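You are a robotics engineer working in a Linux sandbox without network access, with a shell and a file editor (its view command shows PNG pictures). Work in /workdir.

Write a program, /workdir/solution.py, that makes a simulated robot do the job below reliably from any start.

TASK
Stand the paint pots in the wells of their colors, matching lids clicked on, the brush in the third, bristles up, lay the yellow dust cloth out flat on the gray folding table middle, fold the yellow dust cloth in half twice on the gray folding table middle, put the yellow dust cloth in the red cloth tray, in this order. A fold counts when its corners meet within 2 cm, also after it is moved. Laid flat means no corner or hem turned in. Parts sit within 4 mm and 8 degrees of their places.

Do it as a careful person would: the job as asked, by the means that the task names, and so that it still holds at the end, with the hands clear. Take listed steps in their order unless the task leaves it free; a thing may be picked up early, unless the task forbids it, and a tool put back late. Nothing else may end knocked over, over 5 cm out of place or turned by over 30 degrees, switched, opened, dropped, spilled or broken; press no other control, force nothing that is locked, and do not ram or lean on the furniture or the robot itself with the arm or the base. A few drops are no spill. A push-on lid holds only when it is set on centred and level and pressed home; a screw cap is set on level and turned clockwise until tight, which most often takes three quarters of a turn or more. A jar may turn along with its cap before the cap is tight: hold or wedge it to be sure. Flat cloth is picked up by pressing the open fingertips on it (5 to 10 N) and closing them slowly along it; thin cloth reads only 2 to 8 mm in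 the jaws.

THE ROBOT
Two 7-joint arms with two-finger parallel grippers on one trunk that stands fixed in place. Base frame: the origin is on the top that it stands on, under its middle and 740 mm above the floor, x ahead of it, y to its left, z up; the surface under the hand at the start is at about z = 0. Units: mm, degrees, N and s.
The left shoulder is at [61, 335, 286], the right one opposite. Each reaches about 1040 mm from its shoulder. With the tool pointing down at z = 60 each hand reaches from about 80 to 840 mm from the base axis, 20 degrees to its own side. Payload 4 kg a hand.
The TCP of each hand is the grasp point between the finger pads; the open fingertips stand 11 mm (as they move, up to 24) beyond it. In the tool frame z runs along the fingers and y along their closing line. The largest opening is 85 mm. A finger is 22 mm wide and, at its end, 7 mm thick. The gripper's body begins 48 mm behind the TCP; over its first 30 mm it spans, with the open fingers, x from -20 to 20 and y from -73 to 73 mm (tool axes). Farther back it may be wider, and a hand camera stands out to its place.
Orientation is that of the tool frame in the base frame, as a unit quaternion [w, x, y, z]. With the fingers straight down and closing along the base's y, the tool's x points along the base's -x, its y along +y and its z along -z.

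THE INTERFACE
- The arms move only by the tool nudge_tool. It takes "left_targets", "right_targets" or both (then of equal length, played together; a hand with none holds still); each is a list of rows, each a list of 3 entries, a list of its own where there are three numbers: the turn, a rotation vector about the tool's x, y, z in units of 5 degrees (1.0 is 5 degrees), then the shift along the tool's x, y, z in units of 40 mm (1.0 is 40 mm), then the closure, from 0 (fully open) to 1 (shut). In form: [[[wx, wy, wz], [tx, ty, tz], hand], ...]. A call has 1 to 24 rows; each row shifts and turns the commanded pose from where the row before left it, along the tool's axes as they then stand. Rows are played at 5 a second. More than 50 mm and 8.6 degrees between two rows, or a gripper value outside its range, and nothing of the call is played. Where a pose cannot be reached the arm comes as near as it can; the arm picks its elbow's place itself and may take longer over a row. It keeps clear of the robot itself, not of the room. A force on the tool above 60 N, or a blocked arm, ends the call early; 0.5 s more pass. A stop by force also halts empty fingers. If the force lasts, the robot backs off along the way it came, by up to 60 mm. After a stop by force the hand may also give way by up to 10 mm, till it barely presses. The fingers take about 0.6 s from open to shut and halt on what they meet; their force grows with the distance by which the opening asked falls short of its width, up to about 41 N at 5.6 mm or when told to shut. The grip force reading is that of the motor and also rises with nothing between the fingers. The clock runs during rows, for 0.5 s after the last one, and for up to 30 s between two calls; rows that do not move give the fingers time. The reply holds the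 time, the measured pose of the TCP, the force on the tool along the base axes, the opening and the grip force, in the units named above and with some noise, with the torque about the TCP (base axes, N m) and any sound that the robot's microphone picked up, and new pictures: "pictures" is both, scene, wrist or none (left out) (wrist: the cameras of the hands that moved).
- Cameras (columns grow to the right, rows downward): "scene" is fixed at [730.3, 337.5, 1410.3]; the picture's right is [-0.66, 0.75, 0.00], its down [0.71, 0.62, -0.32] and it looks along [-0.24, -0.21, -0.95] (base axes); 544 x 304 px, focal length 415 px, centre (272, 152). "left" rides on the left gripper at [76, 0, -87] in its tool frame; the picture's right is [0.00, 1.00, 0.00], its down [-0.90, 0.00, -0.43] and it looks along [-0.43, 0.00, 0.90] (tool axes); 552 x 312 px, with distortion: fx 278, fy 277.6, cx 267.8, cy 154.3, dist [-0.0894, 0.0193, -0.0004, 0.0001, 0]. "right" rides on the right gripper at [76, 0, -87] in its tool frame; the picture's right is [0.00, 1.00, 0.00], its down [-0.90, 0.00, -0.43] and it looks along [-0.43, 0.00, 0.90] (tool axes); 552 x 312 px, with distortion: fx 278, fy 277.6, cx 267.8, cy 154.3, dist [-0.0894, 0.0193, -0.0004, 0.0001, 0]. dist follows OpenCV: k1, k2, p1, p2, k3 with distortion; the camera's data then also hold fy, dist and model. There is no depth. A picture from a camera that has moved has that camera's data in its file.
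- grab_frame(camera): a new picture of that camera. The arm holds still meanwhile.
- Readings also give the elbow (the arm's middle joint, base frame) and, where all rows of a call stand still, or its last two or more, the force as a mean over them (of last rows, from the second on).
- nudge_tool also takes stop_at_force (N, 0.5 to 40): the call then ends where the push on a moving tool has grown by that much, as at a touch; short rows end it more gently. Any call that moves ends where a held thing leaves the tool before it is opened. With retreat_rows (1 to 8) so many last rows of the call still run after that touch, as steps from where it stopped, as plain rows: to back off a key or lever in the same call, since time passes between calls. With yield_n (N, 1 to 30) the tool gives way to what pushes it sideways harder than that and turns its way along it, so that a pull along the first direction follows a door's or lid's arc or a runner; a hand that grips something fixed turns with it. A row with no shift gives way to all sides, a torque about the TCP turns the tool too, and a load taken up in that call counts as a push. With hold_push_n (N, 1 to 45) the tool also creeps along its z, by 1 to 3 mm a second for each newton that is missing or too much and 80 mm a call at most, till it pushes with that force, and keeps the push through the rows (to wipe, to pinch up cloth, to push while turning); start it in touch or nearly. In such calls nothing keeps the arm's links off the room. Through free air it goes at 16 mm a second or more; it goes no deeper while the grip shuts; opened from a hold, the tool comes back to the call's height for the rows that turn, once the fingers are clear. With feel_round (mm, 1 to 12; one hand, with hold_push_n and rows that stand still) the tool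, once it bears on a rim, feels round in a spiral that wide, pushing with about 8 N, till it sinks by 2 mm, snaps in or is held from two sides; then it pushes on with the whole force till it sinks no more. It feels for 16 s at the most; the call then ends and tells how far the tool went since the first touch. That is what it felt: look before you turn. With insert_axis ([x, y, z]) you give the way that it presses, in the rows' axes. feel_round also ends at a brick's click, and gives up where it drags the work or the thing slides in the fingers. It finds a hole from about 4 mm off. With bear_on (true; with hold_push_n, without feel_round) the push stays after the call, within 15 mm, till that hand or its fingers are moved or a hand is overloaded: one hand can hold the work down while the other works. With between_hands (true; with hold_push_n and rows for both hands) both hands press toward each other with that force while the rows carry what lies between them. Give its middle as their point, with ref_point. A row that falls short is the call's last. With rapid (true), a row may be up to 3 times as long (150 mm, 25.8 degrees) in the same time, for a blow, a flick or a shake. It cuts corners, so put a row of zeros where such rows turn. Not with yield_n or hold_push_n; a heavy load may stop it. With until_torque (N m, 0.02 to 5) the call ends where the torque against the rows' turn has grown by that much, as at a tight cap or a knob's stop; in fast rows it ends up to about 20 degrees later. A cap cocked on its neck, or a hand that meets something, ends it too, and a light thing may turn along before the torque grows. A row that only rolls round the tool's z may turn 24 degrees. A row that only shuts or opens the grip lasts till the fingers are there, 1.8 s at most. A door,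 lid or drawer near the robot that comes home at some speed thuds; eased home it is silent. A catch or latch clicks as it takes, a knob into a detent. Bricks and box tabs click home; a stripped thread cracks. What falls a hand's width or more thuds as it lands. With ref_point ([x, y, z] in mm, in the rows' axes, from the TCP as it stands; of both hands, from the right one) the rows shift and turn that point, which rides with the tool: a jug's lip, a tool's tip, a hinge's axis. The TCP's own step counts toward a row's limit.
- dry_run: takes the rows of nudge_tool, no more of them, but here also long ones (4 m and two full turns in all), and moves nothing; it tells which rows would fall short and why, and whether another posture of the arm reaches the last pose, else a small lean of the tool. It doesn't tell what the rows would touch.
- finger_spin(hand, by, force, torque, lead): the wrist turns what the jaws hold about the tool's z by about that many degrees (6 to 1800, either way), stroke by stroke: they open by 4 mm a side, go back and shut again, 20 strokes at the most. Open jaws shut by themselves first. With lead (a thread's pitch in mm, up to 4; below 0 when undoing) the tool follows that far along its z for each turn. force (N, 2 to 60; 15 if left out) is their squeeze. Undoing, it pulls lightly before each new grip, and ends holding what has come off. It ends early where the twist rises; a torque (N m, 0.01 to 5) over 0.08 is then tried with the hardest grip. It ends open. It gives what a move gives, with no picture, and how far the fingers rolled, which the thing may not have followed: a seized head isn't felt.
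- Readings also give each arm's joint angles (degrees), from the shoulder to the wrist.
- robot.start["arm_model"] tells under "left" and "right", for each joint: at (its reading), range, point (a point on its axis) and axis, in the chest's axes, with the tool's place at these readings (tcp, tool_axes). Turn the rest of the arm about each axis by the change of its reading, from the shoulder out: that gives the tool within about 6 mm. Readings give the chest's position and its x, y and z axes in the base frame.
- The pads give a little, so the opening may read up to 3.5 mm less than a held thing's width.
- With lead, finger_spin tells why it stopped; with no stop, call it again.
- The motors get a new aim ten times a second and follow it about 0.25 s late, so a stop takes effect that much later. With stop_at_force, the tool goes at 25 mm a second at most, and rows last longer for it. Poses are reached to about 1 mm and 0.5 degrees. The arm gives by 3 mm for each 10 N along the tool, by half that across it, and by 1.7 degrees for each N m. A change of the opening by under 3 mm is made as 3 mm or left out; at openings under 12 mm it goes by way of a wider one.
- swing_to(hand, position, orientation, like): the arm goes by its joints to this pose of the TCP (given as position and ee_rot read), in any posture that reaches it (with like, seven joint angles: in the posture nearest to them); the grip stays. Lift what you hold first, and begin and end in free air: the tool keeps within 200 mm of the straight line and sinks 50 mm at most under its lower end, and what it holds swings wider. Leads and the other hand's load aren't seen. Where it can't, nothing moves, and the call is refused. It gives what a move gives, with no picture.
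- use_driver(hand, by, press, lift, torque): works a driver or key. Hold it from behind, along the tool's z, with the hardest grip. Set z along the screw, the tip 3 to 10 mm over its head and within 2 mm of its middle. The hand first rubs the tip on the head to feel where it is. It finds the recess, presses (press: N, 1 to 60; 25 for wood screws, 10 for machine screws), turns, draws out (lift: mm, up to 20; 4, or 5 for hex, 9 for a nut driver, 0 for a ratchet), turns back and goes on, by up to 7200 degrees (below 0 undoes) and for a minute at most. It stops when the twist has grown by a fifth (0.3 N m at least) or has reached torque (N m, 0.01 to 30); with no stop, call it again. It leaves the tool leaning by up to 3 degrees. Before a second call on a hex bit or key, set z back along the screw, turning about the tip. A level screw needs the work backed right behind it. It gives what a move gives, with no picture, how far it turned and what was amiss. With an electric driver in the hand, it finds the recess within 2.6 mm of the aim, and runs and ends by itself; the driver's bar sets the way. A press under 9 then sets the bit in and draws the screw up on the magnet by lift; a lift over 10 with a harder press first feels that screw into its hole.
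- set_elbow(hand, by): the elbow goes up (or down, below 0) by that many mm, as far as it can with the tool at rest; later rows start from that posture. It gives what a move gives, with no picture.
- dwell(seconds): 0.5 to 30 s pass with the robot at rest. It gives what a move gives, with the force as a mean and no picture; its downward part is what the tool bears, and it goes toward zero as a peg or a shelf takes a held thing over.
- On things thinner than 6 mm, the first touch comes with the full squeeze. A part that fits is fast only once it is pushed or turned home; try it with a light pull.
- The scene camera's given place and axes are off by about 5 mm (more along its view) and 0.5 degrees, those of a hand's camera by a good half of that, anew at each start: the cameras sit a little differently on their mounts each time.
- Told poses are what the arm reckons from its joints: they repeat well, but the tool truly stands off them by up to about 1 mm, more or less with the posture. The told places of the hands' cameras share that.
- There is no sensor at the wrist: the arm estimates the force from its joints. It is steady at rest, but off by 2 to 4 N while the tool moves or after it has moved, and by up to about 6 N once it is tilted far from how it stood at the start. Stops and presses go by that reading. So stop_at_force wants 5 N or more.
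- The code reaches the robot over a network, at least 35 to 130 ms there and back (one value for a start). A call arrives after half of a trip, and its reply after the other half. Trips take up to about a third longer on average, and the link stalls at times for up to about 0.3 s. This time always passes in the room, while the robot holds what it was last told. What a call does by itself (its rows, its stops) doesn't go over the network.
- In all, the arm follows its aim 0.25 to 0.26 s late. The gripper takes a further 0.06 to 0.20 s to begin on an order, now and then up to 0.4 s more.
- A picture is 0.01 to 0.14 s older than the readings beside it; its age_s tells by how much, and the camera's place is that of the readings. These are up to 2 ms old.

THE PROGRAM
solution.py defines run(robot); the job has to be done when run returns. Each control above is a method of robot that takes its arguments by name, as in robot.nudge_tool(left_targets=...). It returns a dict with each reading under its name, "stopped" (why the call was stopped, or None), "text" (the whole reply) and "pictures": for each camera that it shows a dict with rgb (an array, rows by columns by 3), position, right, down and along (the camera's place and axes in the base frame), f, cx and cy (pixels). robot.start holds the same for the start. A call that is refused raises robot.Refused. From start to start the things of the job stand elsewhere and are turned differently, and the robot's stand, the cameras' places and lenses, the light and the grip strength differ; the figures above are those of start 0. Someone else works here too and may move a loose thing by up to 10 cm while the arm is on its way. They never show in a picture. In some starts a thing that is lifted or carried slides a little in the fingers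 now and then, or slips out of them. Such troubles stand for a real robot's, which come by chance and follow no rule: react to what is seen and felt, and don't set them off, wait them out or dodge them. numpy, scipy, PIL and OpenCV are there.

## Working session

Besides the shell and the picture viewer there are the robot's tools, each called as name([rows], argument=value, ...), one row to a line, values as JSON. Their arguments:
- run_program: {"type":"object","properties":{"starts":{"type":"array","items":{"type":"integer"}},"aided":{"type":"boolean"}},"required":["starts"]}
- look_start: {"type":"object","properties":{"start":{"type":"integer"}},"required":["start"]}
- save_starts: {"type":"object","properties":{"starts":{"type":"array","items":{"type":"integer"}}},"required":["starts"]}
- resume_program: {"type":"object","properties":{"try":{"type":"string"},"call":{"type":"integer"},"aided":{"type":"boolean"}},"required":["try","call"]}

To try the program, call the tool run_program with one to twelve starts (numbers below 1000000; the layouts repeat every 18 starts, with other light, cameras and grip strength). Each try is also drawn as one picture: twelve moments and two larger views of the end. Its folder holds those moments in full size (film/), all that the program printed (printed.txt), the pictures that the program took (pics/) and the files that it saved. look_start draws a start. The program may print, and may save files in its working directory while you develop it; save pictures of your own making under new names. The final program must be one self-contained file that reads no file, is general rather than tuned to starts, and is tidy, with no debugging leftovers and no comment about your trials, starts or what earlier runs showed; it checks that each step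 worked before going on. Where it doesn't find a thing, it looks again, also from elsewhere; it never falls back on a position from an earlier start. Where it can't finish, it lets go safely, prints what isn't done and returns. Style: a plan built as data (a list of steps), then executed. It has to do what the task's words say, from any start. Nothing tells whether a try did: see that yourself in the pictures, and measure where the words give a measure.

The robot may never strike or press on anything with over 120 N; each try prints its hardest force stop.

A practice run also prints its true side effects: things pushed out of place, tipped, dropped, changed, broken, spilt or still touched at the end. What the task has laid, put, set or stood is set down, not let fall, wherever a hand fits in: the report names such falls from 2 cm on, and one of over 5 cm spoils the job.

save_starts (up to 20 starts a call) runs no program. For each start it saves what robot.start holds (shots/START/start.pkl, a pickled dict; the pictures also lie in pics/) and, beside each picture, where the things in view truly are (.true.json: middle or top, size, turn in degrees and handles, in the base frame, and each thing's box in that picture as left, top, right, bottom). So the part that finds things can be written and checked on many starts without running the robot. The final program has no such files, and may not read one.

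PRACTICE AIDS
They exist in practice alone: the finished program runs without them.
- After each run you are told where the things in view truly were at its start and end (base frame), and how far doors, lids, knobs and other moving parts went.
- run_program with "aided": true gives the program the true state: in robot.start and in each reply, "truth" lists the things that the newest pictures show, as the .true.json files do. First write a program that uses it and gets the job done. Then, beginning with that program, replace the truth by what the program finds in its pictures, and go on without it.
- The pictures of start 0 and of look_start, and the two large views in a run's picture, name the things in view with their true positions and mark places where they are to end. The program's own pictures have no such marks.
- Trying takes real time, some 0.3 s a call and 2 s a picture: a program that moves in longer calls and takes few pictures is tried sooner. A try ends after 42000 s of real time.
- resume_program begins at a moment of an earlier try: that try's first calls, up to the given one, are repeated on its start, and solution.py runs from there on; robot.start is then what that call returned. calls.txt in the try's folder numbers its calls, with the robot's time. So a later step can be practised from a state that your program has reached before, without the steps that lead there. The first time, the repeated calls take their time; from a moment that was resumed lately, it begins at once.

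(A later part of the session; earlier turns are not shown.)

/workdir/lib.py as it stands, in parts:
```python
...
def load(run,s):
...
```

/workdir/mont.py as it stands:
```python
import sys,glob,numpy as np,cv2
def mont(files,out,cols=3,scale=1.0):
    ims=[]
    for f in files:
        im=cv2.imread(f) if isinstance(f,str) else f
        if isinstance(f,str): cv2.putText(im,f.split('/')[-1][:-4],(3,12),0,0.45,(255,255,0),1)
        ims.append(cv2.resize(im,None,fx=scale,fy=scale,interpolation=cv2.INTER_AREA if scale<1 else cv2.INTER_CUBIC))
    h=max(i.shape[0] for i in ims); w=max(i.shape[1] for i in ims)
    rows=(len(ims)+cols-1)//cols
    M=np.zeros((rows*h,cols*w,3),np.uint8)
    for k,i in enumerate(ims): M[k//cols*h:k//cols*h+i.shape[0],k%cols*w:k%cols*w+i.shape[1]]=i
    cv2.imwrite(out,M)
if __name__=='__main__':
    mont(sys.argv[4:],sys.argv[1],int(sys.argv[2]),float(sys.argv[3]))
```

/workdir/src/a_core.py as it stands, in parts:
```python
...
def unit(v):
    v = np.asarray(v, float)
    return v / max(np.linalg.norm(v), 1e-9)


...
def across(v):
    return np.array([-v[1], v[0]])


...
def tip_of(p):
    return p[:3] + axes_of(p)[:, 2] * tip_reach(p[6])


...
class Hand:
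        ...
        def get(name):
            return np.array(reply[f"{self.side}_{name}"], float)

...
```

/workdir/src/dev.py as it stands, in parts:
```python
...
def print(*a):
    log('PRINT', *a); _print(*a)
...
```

```bash
cd /workdir && cat src/f_sheet.py; cat t_shots.py t_top.py t_seq.py
```

```text
# ---------------------------------------------------------------- seeing the cloth

CLOTH = np.array([332.0, 272.0])


def fit_line(points):
    """A point on the line through these points, its direction, and how far they stray from it."""
    dx, dy, x, y = cv2.fitLine(np.float32(points), cv2.DIST_HUBER, 0.7, 0.01, 0.01)[:, 0].astype(float)
    along = np.array([dx, dy]) * np.sign(np.array([dx, dy]) @ (points[-1] - points[0]))
    return np.array([x, y]), along, float(np.std((points - (x, y)) @ across(along)))


def crossing(first, second):
    normal = across(second[1])
    return first[0] + first[1] * ((second[0] - first[0]) @ normal) / (first[1] @ normal + 1e-9)


@dataclasses.dataclass(eq=False)
class Corner:
    """A point of the outline that may be one of the cloth's corners."""
    xy: np.ndarray
    sides: tuple                # the headings in which the outline leaves it, anticlockwise and clockwise
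    index: int
    trust: float


class Sheet:
    """The cloth as one picture shows it from above: its outline runs anticlockwise, a point to each mm."""

    def __init__(self, view, near, reach=330, z=2.0):
        self.grid, colours, seen = view.plan(z, near, reach, 1.0)
        self.shade = colours[..., 0]
        red, blue = colours[..., 1], colours[..., 2]
        yellow = (blue < -0.52) & (red < 0.6) & (red < -0.45 * blue) & seen
        sheen = (blue < -0.27) & (red < -0.5 * blue) & (red > 0) & (self.shade > 0) & seen
        sheen &= closed(yellow, 12) | closed(yellow | opened(sheen & ~yellow, 4), 5)
        found = blobs(opened(closed(yellow | sheen, 2), 2), 2500)
        if not found:
            raise Trouble("the cloth is not in sight")
        self.mask = ndimage.binary_fill_holes(found[0])
        border = max(cv2.findContours(self.mask.astype(np.uint8), cv2.RETR_EXTERNAL, cv2.CHAIN_APPROX_NONE)[0], key=len)[:, 0]
        self.whole = ndimage.minimum_filter(seen, 9, mode="constant")[border[:, 1], border[:, 0]].mean() > 0.985
        points = ndimage.gaussian_filter1d(self.grid[border[:, 1], border[:, 0]], 1.5, axis=0, mode="wrap")
        points = points[::int(np.sign(cv2.contourArea(np.float32(points), True)))]
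        run = np.r_[0, np.cumsum(np.linalg.norm(np.diff(points, axis=0), axis=1))]
        self.outline = np.array([np.interp(np.arange(run[-1]), run, column) for column in points.T]).T
        self.area, self.centre = float(self.mask.sum()), self.grid[self.mask].mean(0)

    def stretch(self, first, last):
        return self.outline.take(np.arange(first, last), 0, mode="wrap")

    def quad(self):
        """The four-sided figure that fits the outline; its first side is a long one."""
        box = rectangle(*box_round(self.outline))[::-1]
        box = np.roll(box, int(apart(box[0], box[1]) < apart(box[1], box[2])), 0)
        lines = []
        for a, b in zip(box, np.roll(box, -1, 0)):
            along, depth = ((self.outline - a) @ np.c_[unit(b - a), across(unit(b - a))]).T
            mine = (depth < 45) & (along > 14) & (along < apart(a, b) - 14)
            lines.append(fit_line(self.outline[mine][np.argsort(along[mine])]) if mine.sum() > 20 else (a, unit(b - a)))
        return np.array([crossing(lines[i - 1], lines[i]) for i in range(4)])

    def flaws(self, size):
        """How far the outline is from a rectangle of this size, in mm: in its sides' lengths, and at its worst point."""
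        quad = self.quad()
        lengths = np.linalg.norm(np.roll(quad, -1, 0) - quad, axis=1)
        sides = np.array([block(a, b, 0, 0) for a, b in zip(quad, np.roll(quad, 1, 0))])
        cut = np.linalg.norm(self.outline[:, None] - quad, axis=2).min(0)
        return (max(abs(lengths - np.tile(size, 2)).max(), abs(lengths[:2] - lengths[2:]).max()),
                max(cut.max() - 2, plan_gap(self.outline, sides).min(1).max()))

    def fits(self, size, slack, flaw):
        """Whether it is a rectangle of this size, with its sides and its worst point no farther off than so many mm."""
        return bool(np.all(np.array(self.flaws(size)) < (slack, flaw)))

    @property
    def folded(self):
        """Whether it is small and square like a cloth that is folded."""
        return self.area < 0.6 * np.prod(CLOTH) and self.area > 0.88 * np.prod(box_round(self.outline)[2:])

    def roughness(self, region):
        """The steepest changes of shade within a region, in per cent for each mm."""
        slopes = np.hypot(*np.gradient(cv2.GaussianBlur(self.shade, (0, 0), 1.8)))
        return 100 * float(np.percentile(slopes[region], 97)) if region.any() else math.inf

    def inside(self, margin):
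        return cv2.distanceTransform(self.mask.astype(np.uint8), cv2.DIST_L2, 3) > margin

    def corners(self):
        """The outline's points that look most like a corner lying flat: sharp, square, straight-sided and smooth."""
        before, after = (np.roll(self.outline, step, 0) - self.outline for step in (14, -14))
        angles = np.degrees(np.arctan2(after[:, 0] * before[:, 1] - after[:, 1] * before[:, 0], (after * before).sum(1))) % 360
        inside, corners = self.inside(4), []
        for i in np.flatnonzero((angles == ndimage.minimum_filter1d(angles, 41, mode="wrap")) & (angles < 135)):
            first, second = fit_line(self.stretch(i - 30, i - 4)), fit_line(self.stretch(i + 5, i + 31))
            angle = 180 - wrap(bearing(second[1]) - bearing(first[1]))
            blunt = min(apart(crossing(first, second), self.outline[i]), 8.0)
            inward = bearing(second[1] - first[1])
            rough = self.roughness(inside & (np.linalg.norm(self.grid - self.outline[i], axis=2) < 42))
            doubt = ((angle - 90) / 22) ** 2 + (max(0.0, blunt - 2) / 2.5) ** 2 + ((first[2] + second[2]) / 1.2) ** 2 \
                + min(3.0, (rough / 2.5) ** 2)
            corners.append(Corner(self.outline[i] - heading(inward) * min(blunt, 2.5),
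                                  (bearing(second[1]), bearing(-first[1])), i, math.exp(-doubt / 2)))
        return sorted(corners, key=lambda corner: -corner.trust)

    def hem_end(self, index, trust, last):
        """A plain point of the outline, to stand in for the first or the last corner of a hem."""
        along = bearing(fit_line(self.stretch(index - 15, index + 16))[1]) + 90 * last
        return Corner(self.outline[index % len(self.outline)], (along, along + 90), index, trust)

    def hems(self):
        """Stretches of the outline that may each be one hem: how likely that is, its two ends, and its true length."""
        corners, round_it, hems = self.corners()[:6], len(self.outline), []
        pairs = list(itertools.permutations(corners, 2))
        for corner, (length, trust) in itertools.product(corners[:3], ((220, 0.04), (190, 0.02), (160, 0.008))):
            pairs += [(corner, self.hem_end(corner.index + length, trust, True)),
                      (self.hem_end(corner.index - length, trust, False), corner)]
        before, after = (np.roll(self.outline, step, 0) for step in (40, -40))
        chords = (after - before) / np.linalg.norm(after - before, axis=1, keepdims=True)
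        dents = ((self.outline - before) * chords[:, ::-1] * [-1, 1]).sum(1)
        for a, b in pairs:
            gap, length = apart(a.xy, b.xy), (b.index - a.index) % round_it
            if gap < 110 or length > 420:
                continue
            side = CLOTH[int(length < 305)]
            dent = max(0.0, dents.take(np.arange(a.index + 25, a.index + length - 25), mode="wrap").max() - 3)
            between = max([0.0] + [corner.trust for corner in corners if 20 < (corner.index - a.index) % round_it < length - 20])
            worth = math.sqrt(max(a.trust, 0.005) * max(b.trust, 0.005)) * min(1.0, length / 200) ** 2 \
                + 0.3 * math.exp(-((gap - side) / 16) ** 2) * (length < gap * 1.04 and a in corners and b in corners)
            worth *= (1.0 if side == CLOTH[1] else 0.6 * math.exp(-(max(0, length - 345) / 30) ** 2)) \
                / (1 + (dent / 9) ** 2) / (1 + (between / 0.25) ** 2)
            hems.append((worth, a, b, side if min(a.trust, b.trust) > 0.1 and length > 160 else min(side, length)))
        return hems
"""t_shots.py RUN cols scale start:n,n ... -> raw shots with the true corners"""
import sys
from lib import *
run,cols,k=sys.argv[1],int(sys.argv[2]),float(sys.argv[3]); ims=[]
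for a in sys.argv[4:]:
    s,ns=a.split(':'); S=load(run,s)
    for n in ns.split(','):
        for sh in ([S[int(n)]] if n.isdigit() else [x for x in S if x['tag'].startswith(n.replace('_',' '))]):
            im=cv2.resize(np.ascontiguousarray(sh['pic']['rgb'][...,::-1]),None,fx=k,fy=k,interpolation=cv2.INTER_CUBIC if k>1 else cv2.INTER_AREA); c=sh['truth'].get('yellow dust cloth')
            if c and sh['camera']!='scene':
                v=View(sh['pic'],85,sh['mount'] if sh['camera']=='left' else np.zeros(6),np.ones(3))
                for i,p in enumerate(v.pixels(np.array(c['own_corners']))):
                    if np.isfinite(p).all() and abs(p).max()<2000: dots(im,p,(255,0,0),k,2); cv2.putText(im,str(i),tuple((p*k+4).astype(int).tolist()),0,.4,(255,0,0))
            cv2.putText(im,f"{s}:{sh['n']} {sh['camera'][0]} {sh['tag'][:22]} {sh['opening'].get(sh['camera'],'')}",(3,12),0,.45,(0,0,255),1); ims.append(im)
mont(ims,'v/a.png',cols)
"""t_top.py RUN half res cols start:n,n ... -> top views with outline, quad and true corners"""
import sys
from lib import *
run=sys.argv[1]; half=int(sys.argv[2]); res=float(sys.argv[3]); cols=int(sys.argv[4]); ims=[]
for a in sys.argv[5:]:
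    s,_,ns=a.partition(':'); r=run
    if '/' in s: r,s=s.split('/')
    S=load(r,int(s))
    for n in map(int,ns.split(',')):
        sh=S[n]; c=sh['truth']['yellow dust cloth']; v=seen(sh); t=Sheet(v,np.array(c['centre'][:2])); t.view=v
        im,to=sheet_img(t,f'{s}:{n} {c["lies_open"]} top {c["top_z"]:.0f}',half,res,c['own_corners']); ims.append(im)
mont(ims,'v/a.png',cols)
import sys,re
from lib import *
run=sys.argv[1]; ims=[]
half=int(sys.argv[2]); res=float(sys.argv[3]); cols=int(sys.argv[4])
for a in sys.argv[5:]:
    s,_,ns=a.partition(':'); S=load(run,int(s)); L=open(f'runs/{run}_start{s}/log.txt').read().split('\n')
    evs=[(i,int(re.search(r'\| n(\d+)',l).group(1))) for i,l in enumerate(L) if l.startswith('EV') and ' see ' in l and '| n' in l]
    for k,(i,n) in enumerate(evs):
        if ns and n not in eval('['+ns+']'): continue
        sh=S[n]; c=sh['truth']['yellow dust cloth']; v=seen(sh); t=Sheet(v,np.array(c['centre'][:2])); t.view=v
        nxt=L[i:evs[k+1][0] if k+1<len(evs) else None]; pin=[l.split('pinch')[1].split('|')[0].strip() for l in nxt if l.startswith('EV') and ' pinch' in l]
        im,to=sheet_img(t,f'{s}:{n} {c["lies_open"]} {" ".join(pin)}',half,res,c['own_corners'])
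        for j,l in enumerate(nxt):
            if 'touch_down<pinch' in l and 'hold_push' in l:
                for m in nxt[j+1:j+3]:
                    if m.startswith('     l ') or m.startswith('     r '):
                        p=np.array(m.split('|')[0].split()[1:],float); tp=tip_of(p); ax=axes_of(p)
                        for sg in (-1,1):
                            q=[tp+ax[:,1]*sg*(p[6]/2+d)+ax[:,0]*w for d,w in ((0,-11),(0,11),(7,11),(7,-11))]
                            cv2.polylines(im,[np.array([to(x) for x in q])],True,(255,0,255),1)
        ims.append(im)
mont(ims,'v/a.png',cols)
```

```bash
cd /workdir && python3 t_seq.py 020 230 1.2 4 63:37,46,51,55,59,63 50:41,46,51,56,70,80
```

```text
(no output)
```

View /workdir/v/a.png

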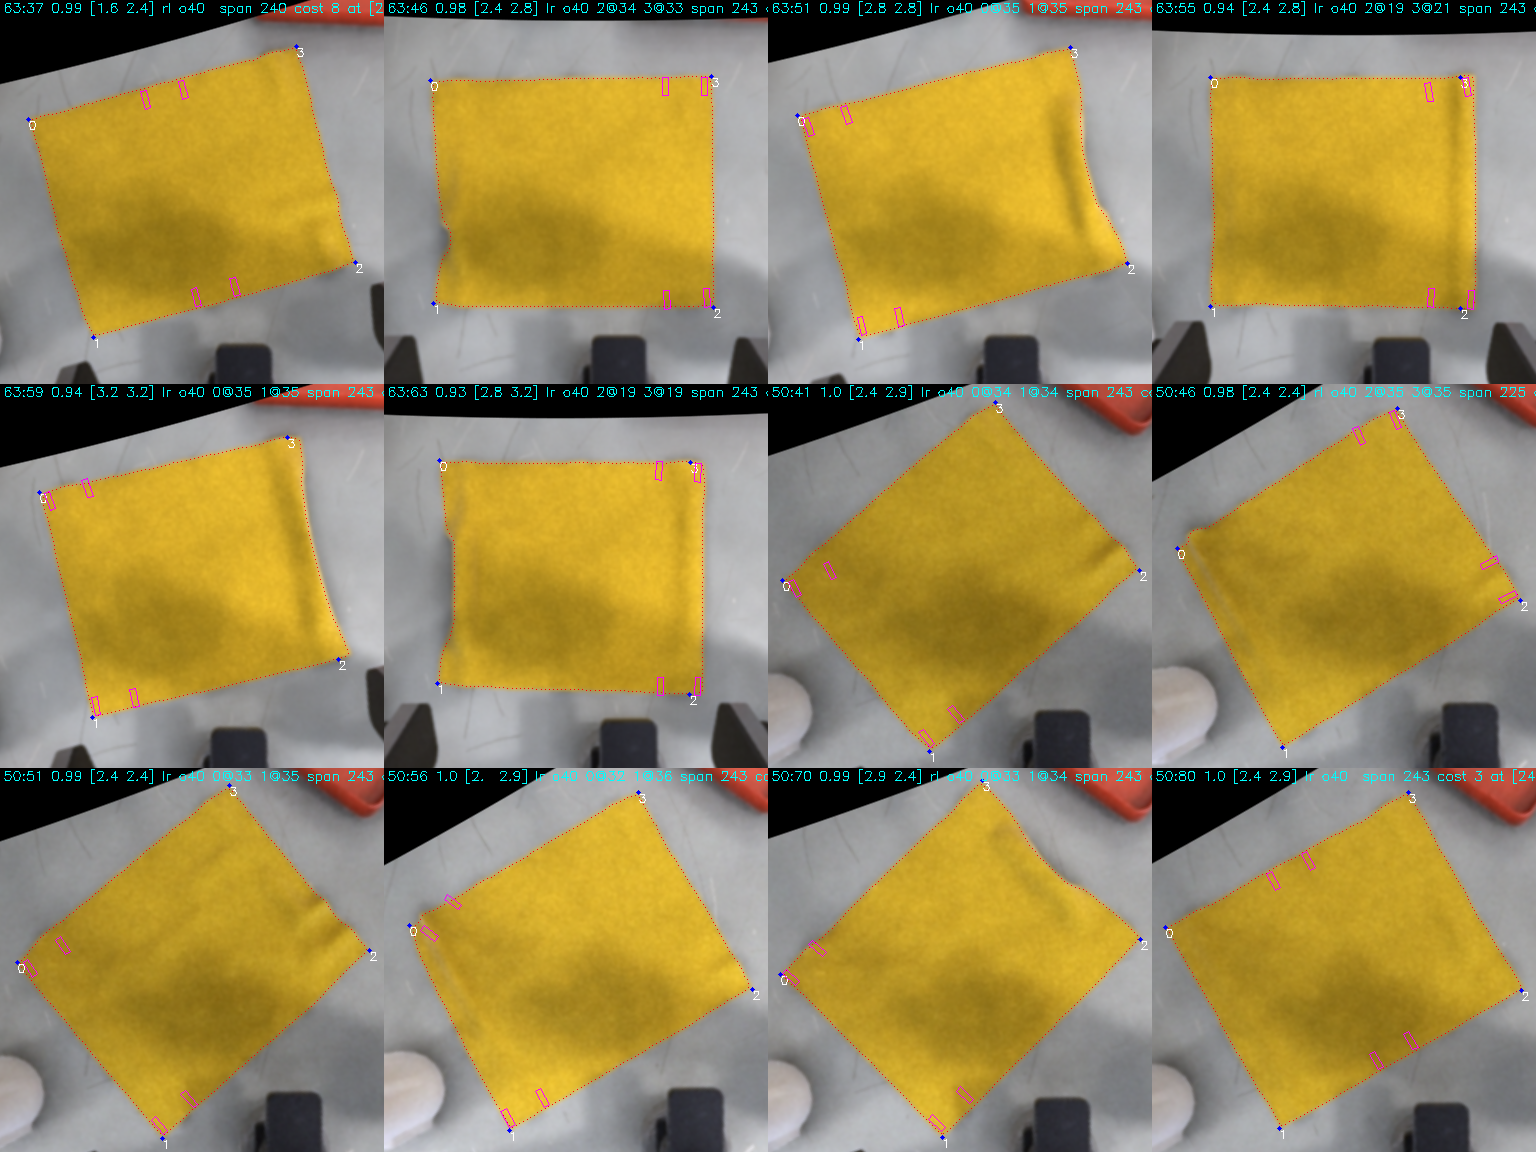

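```bash
cd /workdir && cat lib.py; cat > t_p2.py <<'E'
import sys,re
from lib import *
run=sys.argv[1]
for a in sys.argv[2:]:
    s,ns=a.split(':'); S=load(run,s); n0,*rest=map(int,ns.split(','))
    C0=np.array(S[n0]['truth']['yellow dust cloth']['own_corners'])
    u=unit((C0[1]+C0[2]-C0[0]-C0[3])[:2]); c=C0[:,:2].mean(0)
    cen=np.array(S[n0]['truth']['yellow dust cloth']['centre'][:2]); v=across(u)*np.sign(across(u)@(cen-c))
    F=np.c_[u,v]
    print('==',s,'top corners', [i for i in range(4) if C0[i,2]>1.6])
    for n in [n0]+rest:
        t=S[n]['truth']['yellow dust cloth']; C=np.array(t['own_corners'])
        P=S[n]['poses']
        print(n,' '.join(f'{i}:({p[0]:.0f},{p[1]:.0f},{z:.0f})' for i,(p,z) in enumerate(zip((C[:,:2]-c)@F,C[:,2]))),'top',t['top_z'], *[f"{k[0]} tip {((tip_of(p)[:2]-c)@F).round()} z{tip_of(p)[2]:.0f} lean {(p[4:6]@F).round()} o{p[6]:.1f}" for k,p in P.items() if p[2]<100])
E
python3 t_p2.py 020 36:83,85,86 39:48,50,51,53 59:61,63,64 43:48,50,52 44:55,57,58 50:86,88 53:60,62,63
```

```text
import glob,pickle,numpy as np,cv2
from mont import mont
exec(''.join(open(f).read() for f in sorted(glob.glob('/workdir/src/[a-z]_*.py'))))
np.set_printoptions(precision=2,suppress=True,linewidth=200)
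STARTS=(12,28,48,46,84,64,120,138,156,174,192,210)
def shots(run,s): return pickle.load(open(f'/workdir/runs/{run}_start{s}/shots.pkl','rb'))
def gray_of(S):
    sh=S[0]; v=View(sh['pic'],85,np.zeros(6),np.ones(3)); g,_,ok=v.plan(0,(500,340),140,5); return np.median(sample(v.rgb,v.pixels(np.dstack([g,0*g[...,0]])))[ok],0)
def view_of(sh,gray,mount=np.zeros(6)): return View(sh['pic'],sh['opening'][sh['camera']],mount,gray)
def canvas(v,k=2,gain=110): return cv2.resize(np.clip(v.light[...,::-1]*gain,0,255).astype('u1'),None,fx=k,fy=k,interpolation=cv2.INTER_CUBIC)
def dots(im,px,col=(255,0,0),k=2,r=1):
    for p in np.reshape(px,(-1,2)): cv2.circle(im,tuple(np.round(((p+.5)*k-.5)*16).astype(int).tolist()),r*16,col,-1,cv2.LINE_AA,4)
def all_parts(): return [Pot('green paint pot','green'),Pot('cream paint pot','cream'),Lid('green pot lid','green'),Lid('cream pot lid','cream'),Brush('stubby touch-up brush','handle')]
def layout(n):
    import json; T={}
    for f in glob.glob(f'/workdir/shots/{n%18}/**/*.true.json',recursive=True):
        d=json.load(open(f)); d=d if isinstance(d,list) else d.get('things',d)
        for t in d: T[t['name']]=t
    return T
def sheet_img(sh,label='',half=230,res=1.15,C=None,extra=None):
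    c=sh.centre; g=np.arange(-half,half,res); X,Y=np.meshgrid(c[0]-g,c[1]-g,indexing='ij'); v=sh.view
    im=np.clip(sample(v.light,v.pixels(np.dstack([X,Y,0*X+2])))[...,::-1]*140,0,255).astype('u1').copy()
    to=lambda p:(int(round((c[1]-p[1]+half)/res)),int(round((c[0]-p[0]+half)/res)))
    for p in sh.outline[::5]: cv2.circle(im,to(p),0,(0,0,255),-1)
    for k,p in enumerate(C if C is not None else []): cv2.circle(im,to(p),2,(255,0,0),-1); cv2.putText(im,str(k),to(np.array(p[:2])+(-12,0)),0,.4,(255,255,255))
    cv2.putText(im,label,(3,12),0,.45,(255,255,0),1)
    return im,to
def load(run,s):
    out=[]
    with open(f'/workdir/runs/{run}_start{s}/shots.pk','rb') as f:
        while True:
            try: out.append(pickle.load(f))
            except EOFError: break
    for sh in out:
        if sh['gray'] is None and len(out)>1: sh['gray']=out[1]['gray']
    return out
def seen(sh): return View(sh['pic'],sh['opening'][sh['camera']],sh['mount'],sh['gray'])
def starts_of(run): return sorted(int(d.split('start')[1]) for d in glob.glob(f'/workdir/runs/{run}_start*') if d.split('start')[1].isdigit())
== 36 top corners [0, 1]
83 0:(-139,-3,4) 1:(135,-1,4) 2:(141,1,1) 3:(-138,3,1) top 10.0
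85 0:(-95,-3,6) 1:(98,1,2) 2:(123,12,1) 3:(-98,0,1) top 57.0 l tip [ -2. 151.] z25 lean [ 0. -0.] o4.3 r tip [-1. 14.] z24 lean [0. 4.] o3.6
86 0:(-126,-3,6) 1:(130,4,3) 2:(151,15,1) 3:(-124,-2,1) top 23.0
== 39 top corners [0, 1]
48 0:(-140,-2,2) 1:(136,-2,3) 2:(140,2,1) 3:(-135,2,1) top 7.0
50 0:(-95,-5,2) 1:(94,0,3) 2:(104,4,1) 3:(-96,-0,1) top 59.0 l tip [-2. 12.] z27 lean [0. 0.] o4.5 r tip [ -2. 150.] z25 lean [-0. -4.] o7.2
51 0:(80,15,1) 1:(94,26,6) 2:(102,36,1) 3:(86,22,2) top 43.0 l tip [-9.  8.] z17 lean [34. 13.] o4.5 r tip [-46. 141.] z17 lean [37.  6.] o6.8
53 0:(80,16,1) 1:(95,26,7) 2:(102,36,1) 3:(86,22,2) top 26.0
== 59 top corners [0, 1]
61 0:(-138,-1,3) 1:(137,-2,2) 2:(139,2,1) 3:(-138,1,1) top 9.0
63 0:(-97,0,3) 1:(96,-1,2) 2:(97,1,1) 3:(-97,2,1) top 60.0 l tip [-0. 13.] z27 lean [-0. -0.] o4.8 r tip [  1. 148.] z26 lean [ 0. -4.] o3.2
64 0:(-126,1,3) 1:(126,-1,2) 2:(127,1,1) 3:(-125,3,1) top 27.0
== 43 top corners [0, 1]
48 0:(-135,-3,2) 1:(136,-1,2) 2:(138,1,1) 3:(-139,3,1) top 8.0
50 0:(-92,-5,3) 1:(95,1,3) 2:(99,1,2) 3:(-97,-2,1) top 59.0 l tip [  1. 149.] z25 lean [0. 0.] o3.6 r tip [-0. 14.] z26 lean [0. 4.] o4.3
52 0:(-128,-2,2) 1:(132,4,3) 2:(131,3,1) 3:(-132,2,1) top 23.0
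== 44 top corners [0, 1]
55 0:(-139,-0,3) 1:(137,-0,4) 2:(140,0,1) 3:(-138,0,1) top 7.0
57 0:(-93,-4,2) 1:(98,8,1) 2:(121,20,1) 3:(-96,-2,1) top 61.0 l tip [-0. 12.] z28 lean [ 0. -0.] o3.6 r tip [ -1. 148.] z25 lean [ 0. -4.] o4.4
58 0:(-123,-4,2) 1:(128,8,2) 2:(148,20,1) 3:(-125,-4,1) top 26.0
== 50 top corners [0, 1]
86 0:(-142,-0,2) 1:(135,-2,6) 2:(142,2,1) 3:(-136,0,1) top 9.0
88 0:(-99,-2,3) 1:(99,2,5) 2:(107,6,1) 3:(-97,-2,1) top 59.0 l tip [-0. 13.] z27 lean [0. 0.] o4.8 r tip [ -1. 150.] z26 lean [-0. -4.] o4.0
== 53 top corners [0, 1]
60 0:(-139,-1,3) 1:(135,1,3) 2:(142,-1,1) 3:(-137,1,1) top 5.0
62 0:(-96,-1,2) 1:(95,5,1) 2:(125,15,1) 3:(-97,-0,1) top 61.0 l tip [  0. 149.] z26 lean [-0. -0.] o3.6 r tip [-1. 14.] z26 lean [0. 4.] o4.1
63 0:(-123,-1,2) 1:(126,5,2) 2:(153,15,1) 3:(-124,1,1) top 28.0
```

```bash
cd /workdir && sed -n 1,77p src/x11.py | cut -c1-220
```

```text
LIST = [6, 24, 42, 60, 12, 48, 66, 84, 28, 46, 64, 82]
def T_cloth(b, cams, tag):
    c = None
    for cam in cams:
        b.robot.tag = tag; r = b.robot.grab_frame(camera=cam); c = SHOTS[-1]['truth'].get('yellow dust cloth') or c
    if not c:
        b.robot.tag = tag; b.robot.grab_frame(camera='scene'); c = SHOTS[-1]['truth'].get('yellow dust cloth')
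    return np.array(c['own_corners']), c
def dd(C, *pairs): return ' '.join(f'{i}{j}:{np.linalg.norm(C[i] - C[j]):.0f}' for i, j in pairs)
def state(C, c): return f"n{len(SHOTS) - 1} open {c['lies_open']} top {c['top_z']:.0f} z {C[:, 2].astype(int).tolist()} {dd(C, (0, 3), (1, 2), (0, 1), (2, 3))}"
def experiment(robot):
    V = LIST.index(START) if START in LIST else 0
    b = Body(robot); sc = Scene(b); sc.survey(); W = ClothWork(sc); H = W.handler; sc.heap = []; W.near = sc.middle + (40, -30)
    Lay.OVER, Lay.SLANT = ((38, -4), (28, -4), (38, 6), (30, 4))[V % 4]; iron = V % 2; depth = (30, 27, 30)[V // 4]
    log('RES variant', V, 'depth', depth, Lay.OVER, Lay.SLANT, 'iron', iron); W.CORNER = (40, depth, 9); Lay.OVER += depth - 30
    def see(h, tag):
        robot.tag = tag; s = W.see(h); c = SHOTS[-1]['truth']['yellow dust cloth']; return np.array(c['own_corners']), c, s
    def flat(C, c): return c['lies_open'] >= 0.97 and min(apart(C[0], C[3]), apart(C[1], C[2])) > 321 and min(apart(C[0], C[1]), apart(C[2], C[3])) > 262
    for attempt in range(5):
        C, c, s = see(470 if attempt else 430, 'laid')
        if attempt: log('RES laid', round(b.reply['clock']), state(C, c), 'flaws', *s.flaws(CLOTH))
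        if flat(C, c): break
        if attempt == 4: return
        for pair in ((2, 3), (0, 1))[::1 - 2 * (attempt % 2)]:
            a, e = (min(s.corners(), key=lambda k: apart(k.xy, C[i])) for i in pair)
            if (e.index - a.index) % len(s.outline) > len(s.outline) / 2: a, e = e, a
            flight = H.plan(W.edge_hold([W.corner_grip(a, 1, 0), W.corner_grip(e, 0, 0)], 243, bearing(e.xy - a.xy) + 90))
            if flight: break
        else: return log('RES no plan')
        held = H.pinch(flight, 9); log('RES pinch', pair, held, 'course', flight.course); cams = [h.side for h in flight.keys]
        if held.min() < 1.5: H.put_back(flight); continue
        H.glide(flight); C, c = T_cloth(b, cams, 'over'); log('RES over', state(C, c)); H.set_down(flight); W.near = flight.shape.mean(0)
    flight = H.plan(W.first_hold(s.quad()))
    if not flight: return log('RES no plan for fold 1')
    log('RES grip1', H.pinch(flight, 8)); H.glide(flight); H.let_go(flight); W.near = flight.shape.mean(0)
    C, c, s = see(360, 'half'); half = ordered(s.quad(), flight.shape[[3, 0, 1, 2]]); u = heading(flight.course); frame = np.c_[u, across(u)]
    pairs = [sorted(p, key=lambda i: C[i, 2]) for p in ((0, 3), (1, 2))]
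    log('RES fold1', state(C, c), 'course', flight.course, 'low-top (ahead,left)', [(p, ((C[p[0], :2] - C[p[1], :2]) @ frame).round().tolist()) for p in pairs])
    top = [p[1] for p in pairs]
    if iron:
        line = unit(half[2] - half[1]); out = unit(half[1] + half[2] - half[0] - half[3]); first = [half[1] + line * 14 - out * 7, half[1] + line * 146 - out * 7]
        found = H.pinches([Grip(xy + line * 55, bearing(out), 0.0, upright=8) for xy in first], 1)
        if found:
            taken = found[0][1]; hands = list(taken); lows = {h: moved(low, -line * 55) for h, (g, low) in taken.items()}
            H.touch_down(lows, 14); base = [h.aim.copy() for h in hands]; path = Path(*hands)
            for k in range(1, 6):
                path.up(16).to(*[moved(p, line * 22 * k, 16) for p in base]).to(*[moved(p, line * 22 * k) for p in base]).wait(3)
            b.play_out(path.up(30).up(70))
            C, c, s = see(360, 'ironed'); half = ordered(s.quad(), half); log('RES ironed', state(C, c), 'flaws', *s.flaws(HALF))
    W.corners = half; W.SECOND = (((64, 76, 85), (54, 76, 85), (85, 64, 54))[V // 2 % 3], 10)
    flight = W.take_both_layers(); hands = list(flight.keys); cams = [h.side for h in hands]; u = heading(flight.course); frame = np.c_[u, across(u)]
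    log('RES grip2', flight.hold.grips[0].opening, [h.opening for h in hands], 'course', flight.course, 'top layer', top)
    b.play_out(Path(*hands).through(flight.part(1, 2), 130).through(flight.part(2, 7), 190).wait(4))
    order = []
    def tell(tag, cams):
        C, c = T_cloth(b, cams, tag); tip = tip_of(hands[0].pose); R = np.c_[(C[:, :2] - tip[:2]) @ frame, C[:, 2]]
        if not order:
            ahead = max(pairs, key=lambda p: R[p, 0].mean()); behind = min(pairs, key=lambda p: R[p, 0].mean()); order.extend([ahead[1], ahead[0], behind[0], behind[1]])
        R = R[order].round().astype(int)
        log('RES', tag, f'n{len(SHOTS) - 1}', 'tipz', round(tip[2]), 'OB IB IT OT ahead', R[:, 0], 'left', R[:, 1], 'z', R[:, 2], 'SPREAD', round(max(np.linalg.norm(p - q) for p in C for q in C)), 'top', c['top_z'], [h.o
    tell('hang', cams); D = flight.hold.drop; K = {h: flight.keys[h] for h in hands}
    def key(ahead, z, share):
        return [tip_pose(tip_of(K[h][6])[:2] + u * ahead, z, K[h][6, 3], K[h][6, 4:6] * (1 - share) + K[h][-1, 4:6] * share) for h in hands]
    P = dict(now=[(0, D + 18, 0), (70, D - 22, 0), (D / 2 + 58, D / 2, .4), (D + 14, 32, .9), (D + 36, 18, 1)],
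             early=[(0, D + 18, 1), (70, D - 22, 1), (D / 2 + 58, D / 2, 1), (D + 14, 32, 1), (D + 36, 18, 1)],
             comb=[(-20, D + 10, 0), (60, D - 8, .2), (105, D - 32, .5), (D + 20, 40, .9), (D + 46, 18, 1)],
             fast=[(0, D + 8, .5), (40, D - 14, .5), (76, D - 42, .7), (D + 10, 32, .9), (D + 36, 18, 1)],
             arc=[(0, D + 18, 0), (35, D - 12, 0), (D * .7, D * .6, .4), (D - 4, 32, .9), (D + 4, 18, 1)])
    names = ['now'] + [['early', 'comb', 'fast', 'arc'][(V + k) % 4] for k in range(3)]
    for n, name in enumerate(names):
        keys = np.array([key(*row) for row in P[name]]).transpose(1, 0, 2)
        b.play_out(Path(*hands).through(keys[:, :1], 120).wait(3))
        if name == 'now':
            b.play_out(Path(*hands).through(keys[:, 1:2], 150)); tell('touch', cams); b.play_out(Path(*hands).through(keys[:, 2:], 90))
        elif name == 'fast': b.play_out(Path(*hands).through(keys[:, 1:4], 235).through(keys[:, 4:], 120))
        else: b.play_out(Path(*hands).through(keys[:, 1:3], 150).through(keys[:, 3:], 90))
        tell('land ' + name, cams[:1])
```

```bash
cd /workdir && python3 t_shots.py 020 3 0.95 36:84,85 39:49,50 59:62,63 43:49,50 44:56,57 50:87,88 53:61,62
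```

```text
(no output)
```

View /workdir/v/a.png

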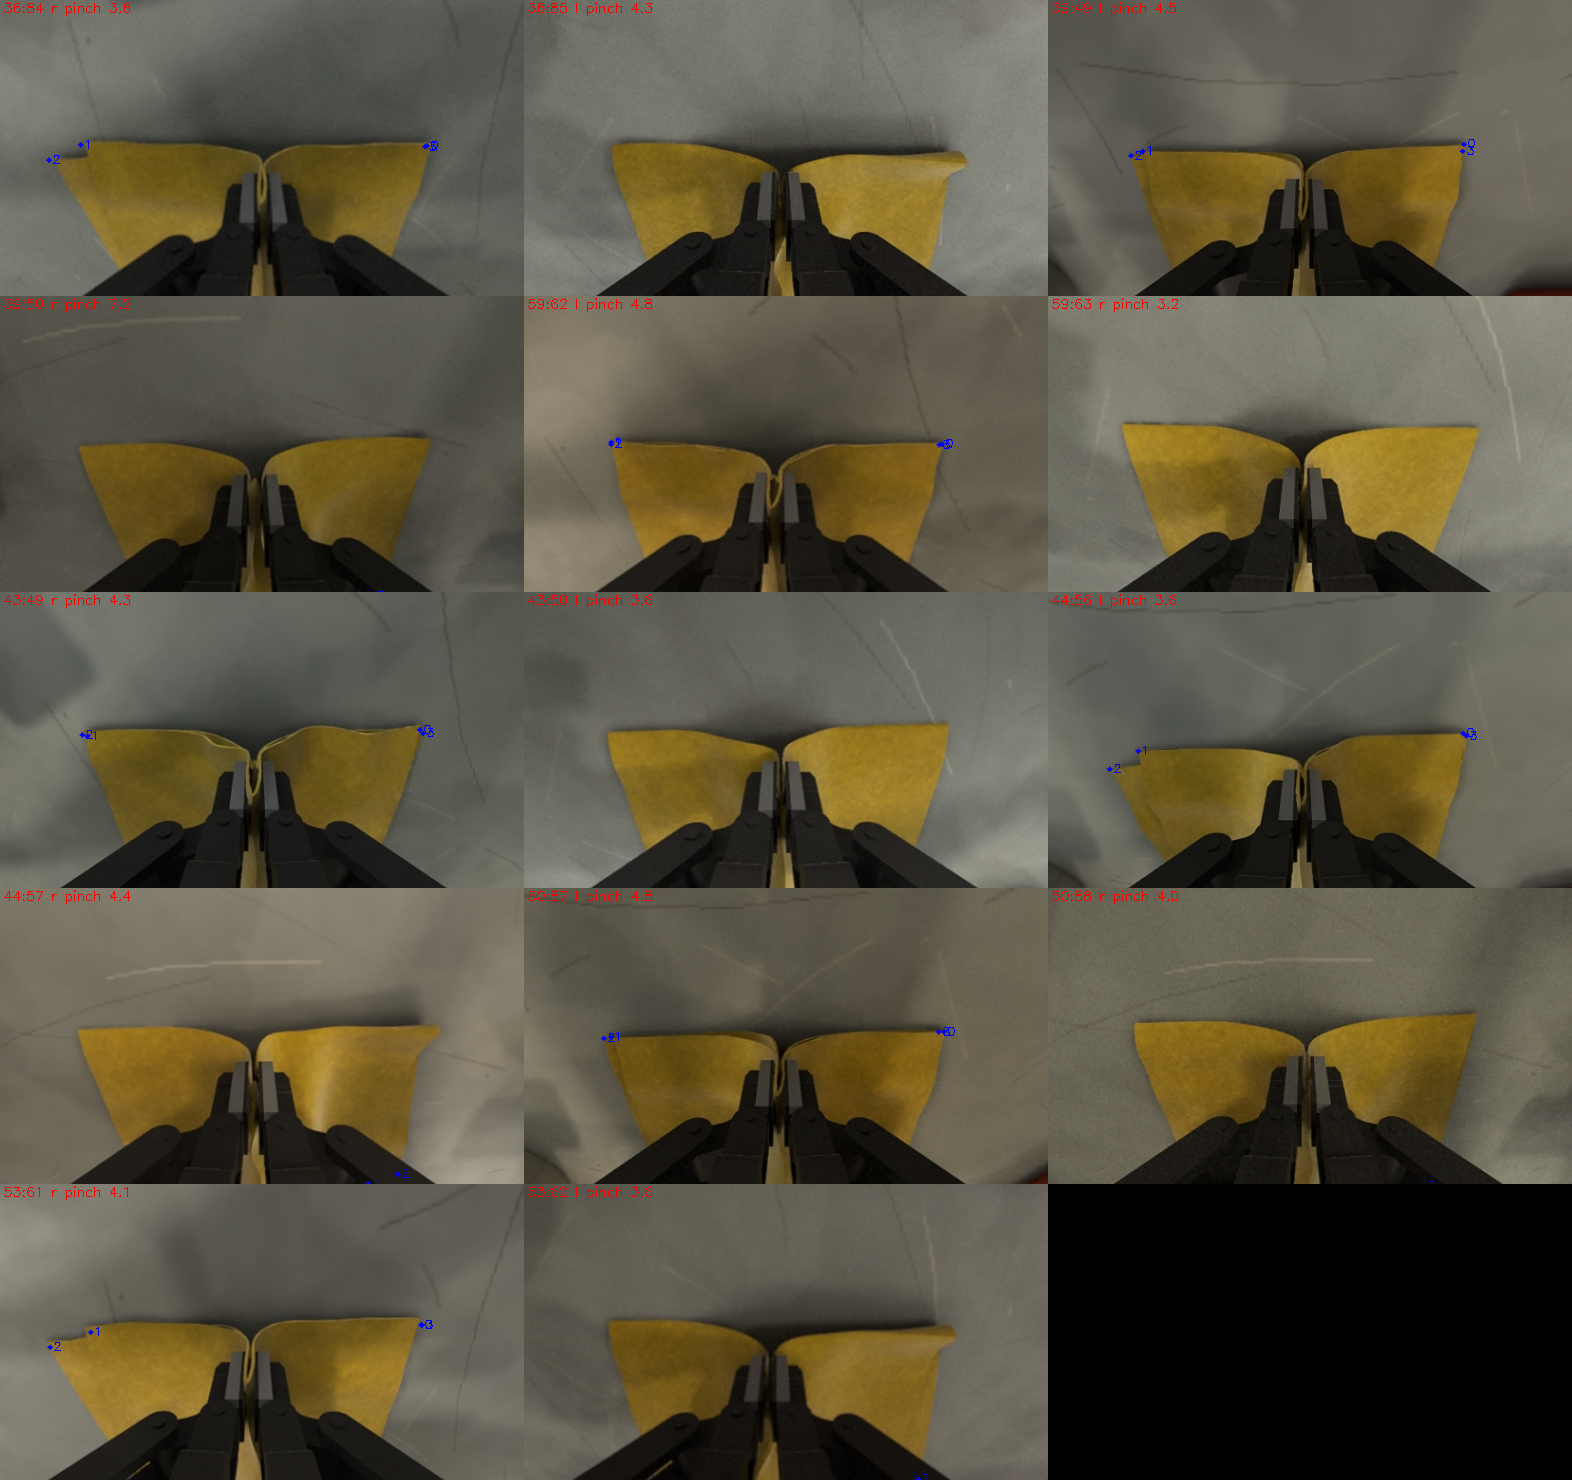

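```bash
cd /workdir && cat > t_zoom.py <<'E'
"""t_zoom.py RUN cols scale x0,y0,x1,y1 start:n,n"""
import sys
from lib import *
run,cols,k=sys.argv[1],int(sys.argv[2]),float(sys.argv[3]); x0,y0,x1,y1=map(int,sys.argv[4].split(',')); ims=[]
for a in sys.argv[5:]:
    s,ns=a.split(':'); S=load(run,s)
    for n in ns.split(','):
        for sh in ([S[int(n)]] if n.isdigit() else [x for x in S if x['tag'].startswith(n.replace('_',' '))]):
            im=sh['pic']['rgb'][y0:y1,x0:x1,::-1].astype(float); im=np.clip(im*235/np.percentile(im,99.5),0,255).astype('u1')
            im=cv2.resize(np.ascontiguousarray(im),None,fx=k,fy=k,interpolation=cv2.INTER_CUBIC)
            cv2.putText(im,f"{s}:{sh['n']} {sh['camera'][0]} {sh['tag'][:18]} {sh['opening'].get(sh['camera'],'')}",(3,12),0,.45,(0,0,255),1); ims.append(im)
mont(ims,'v/a.png',cols)
E
python3 t_zoom.py 020 4 3.5 215,135,325,245 36:84 44:56 53:61 39:49 59:62 43:49 50:87 39:50
```

```text
(no output)
```

View /workdir/v/a.png

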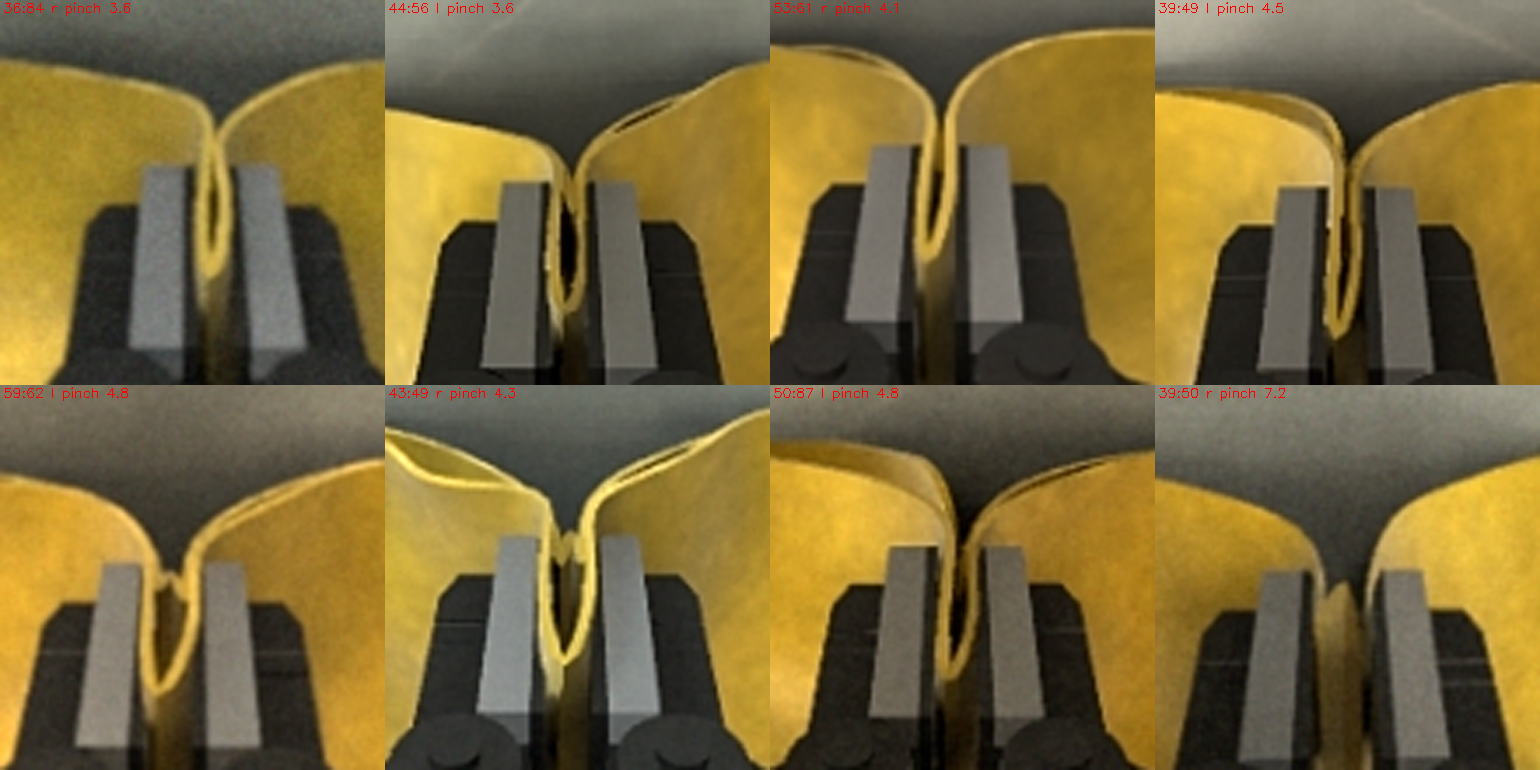

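```bash
cd /workdir && python3 t_shots.py 020 3 0.95 63:36,44,49,53,54 37:36 38:36,46,51 50:39,44,49 44:37,42
```

```text
(no output)
```

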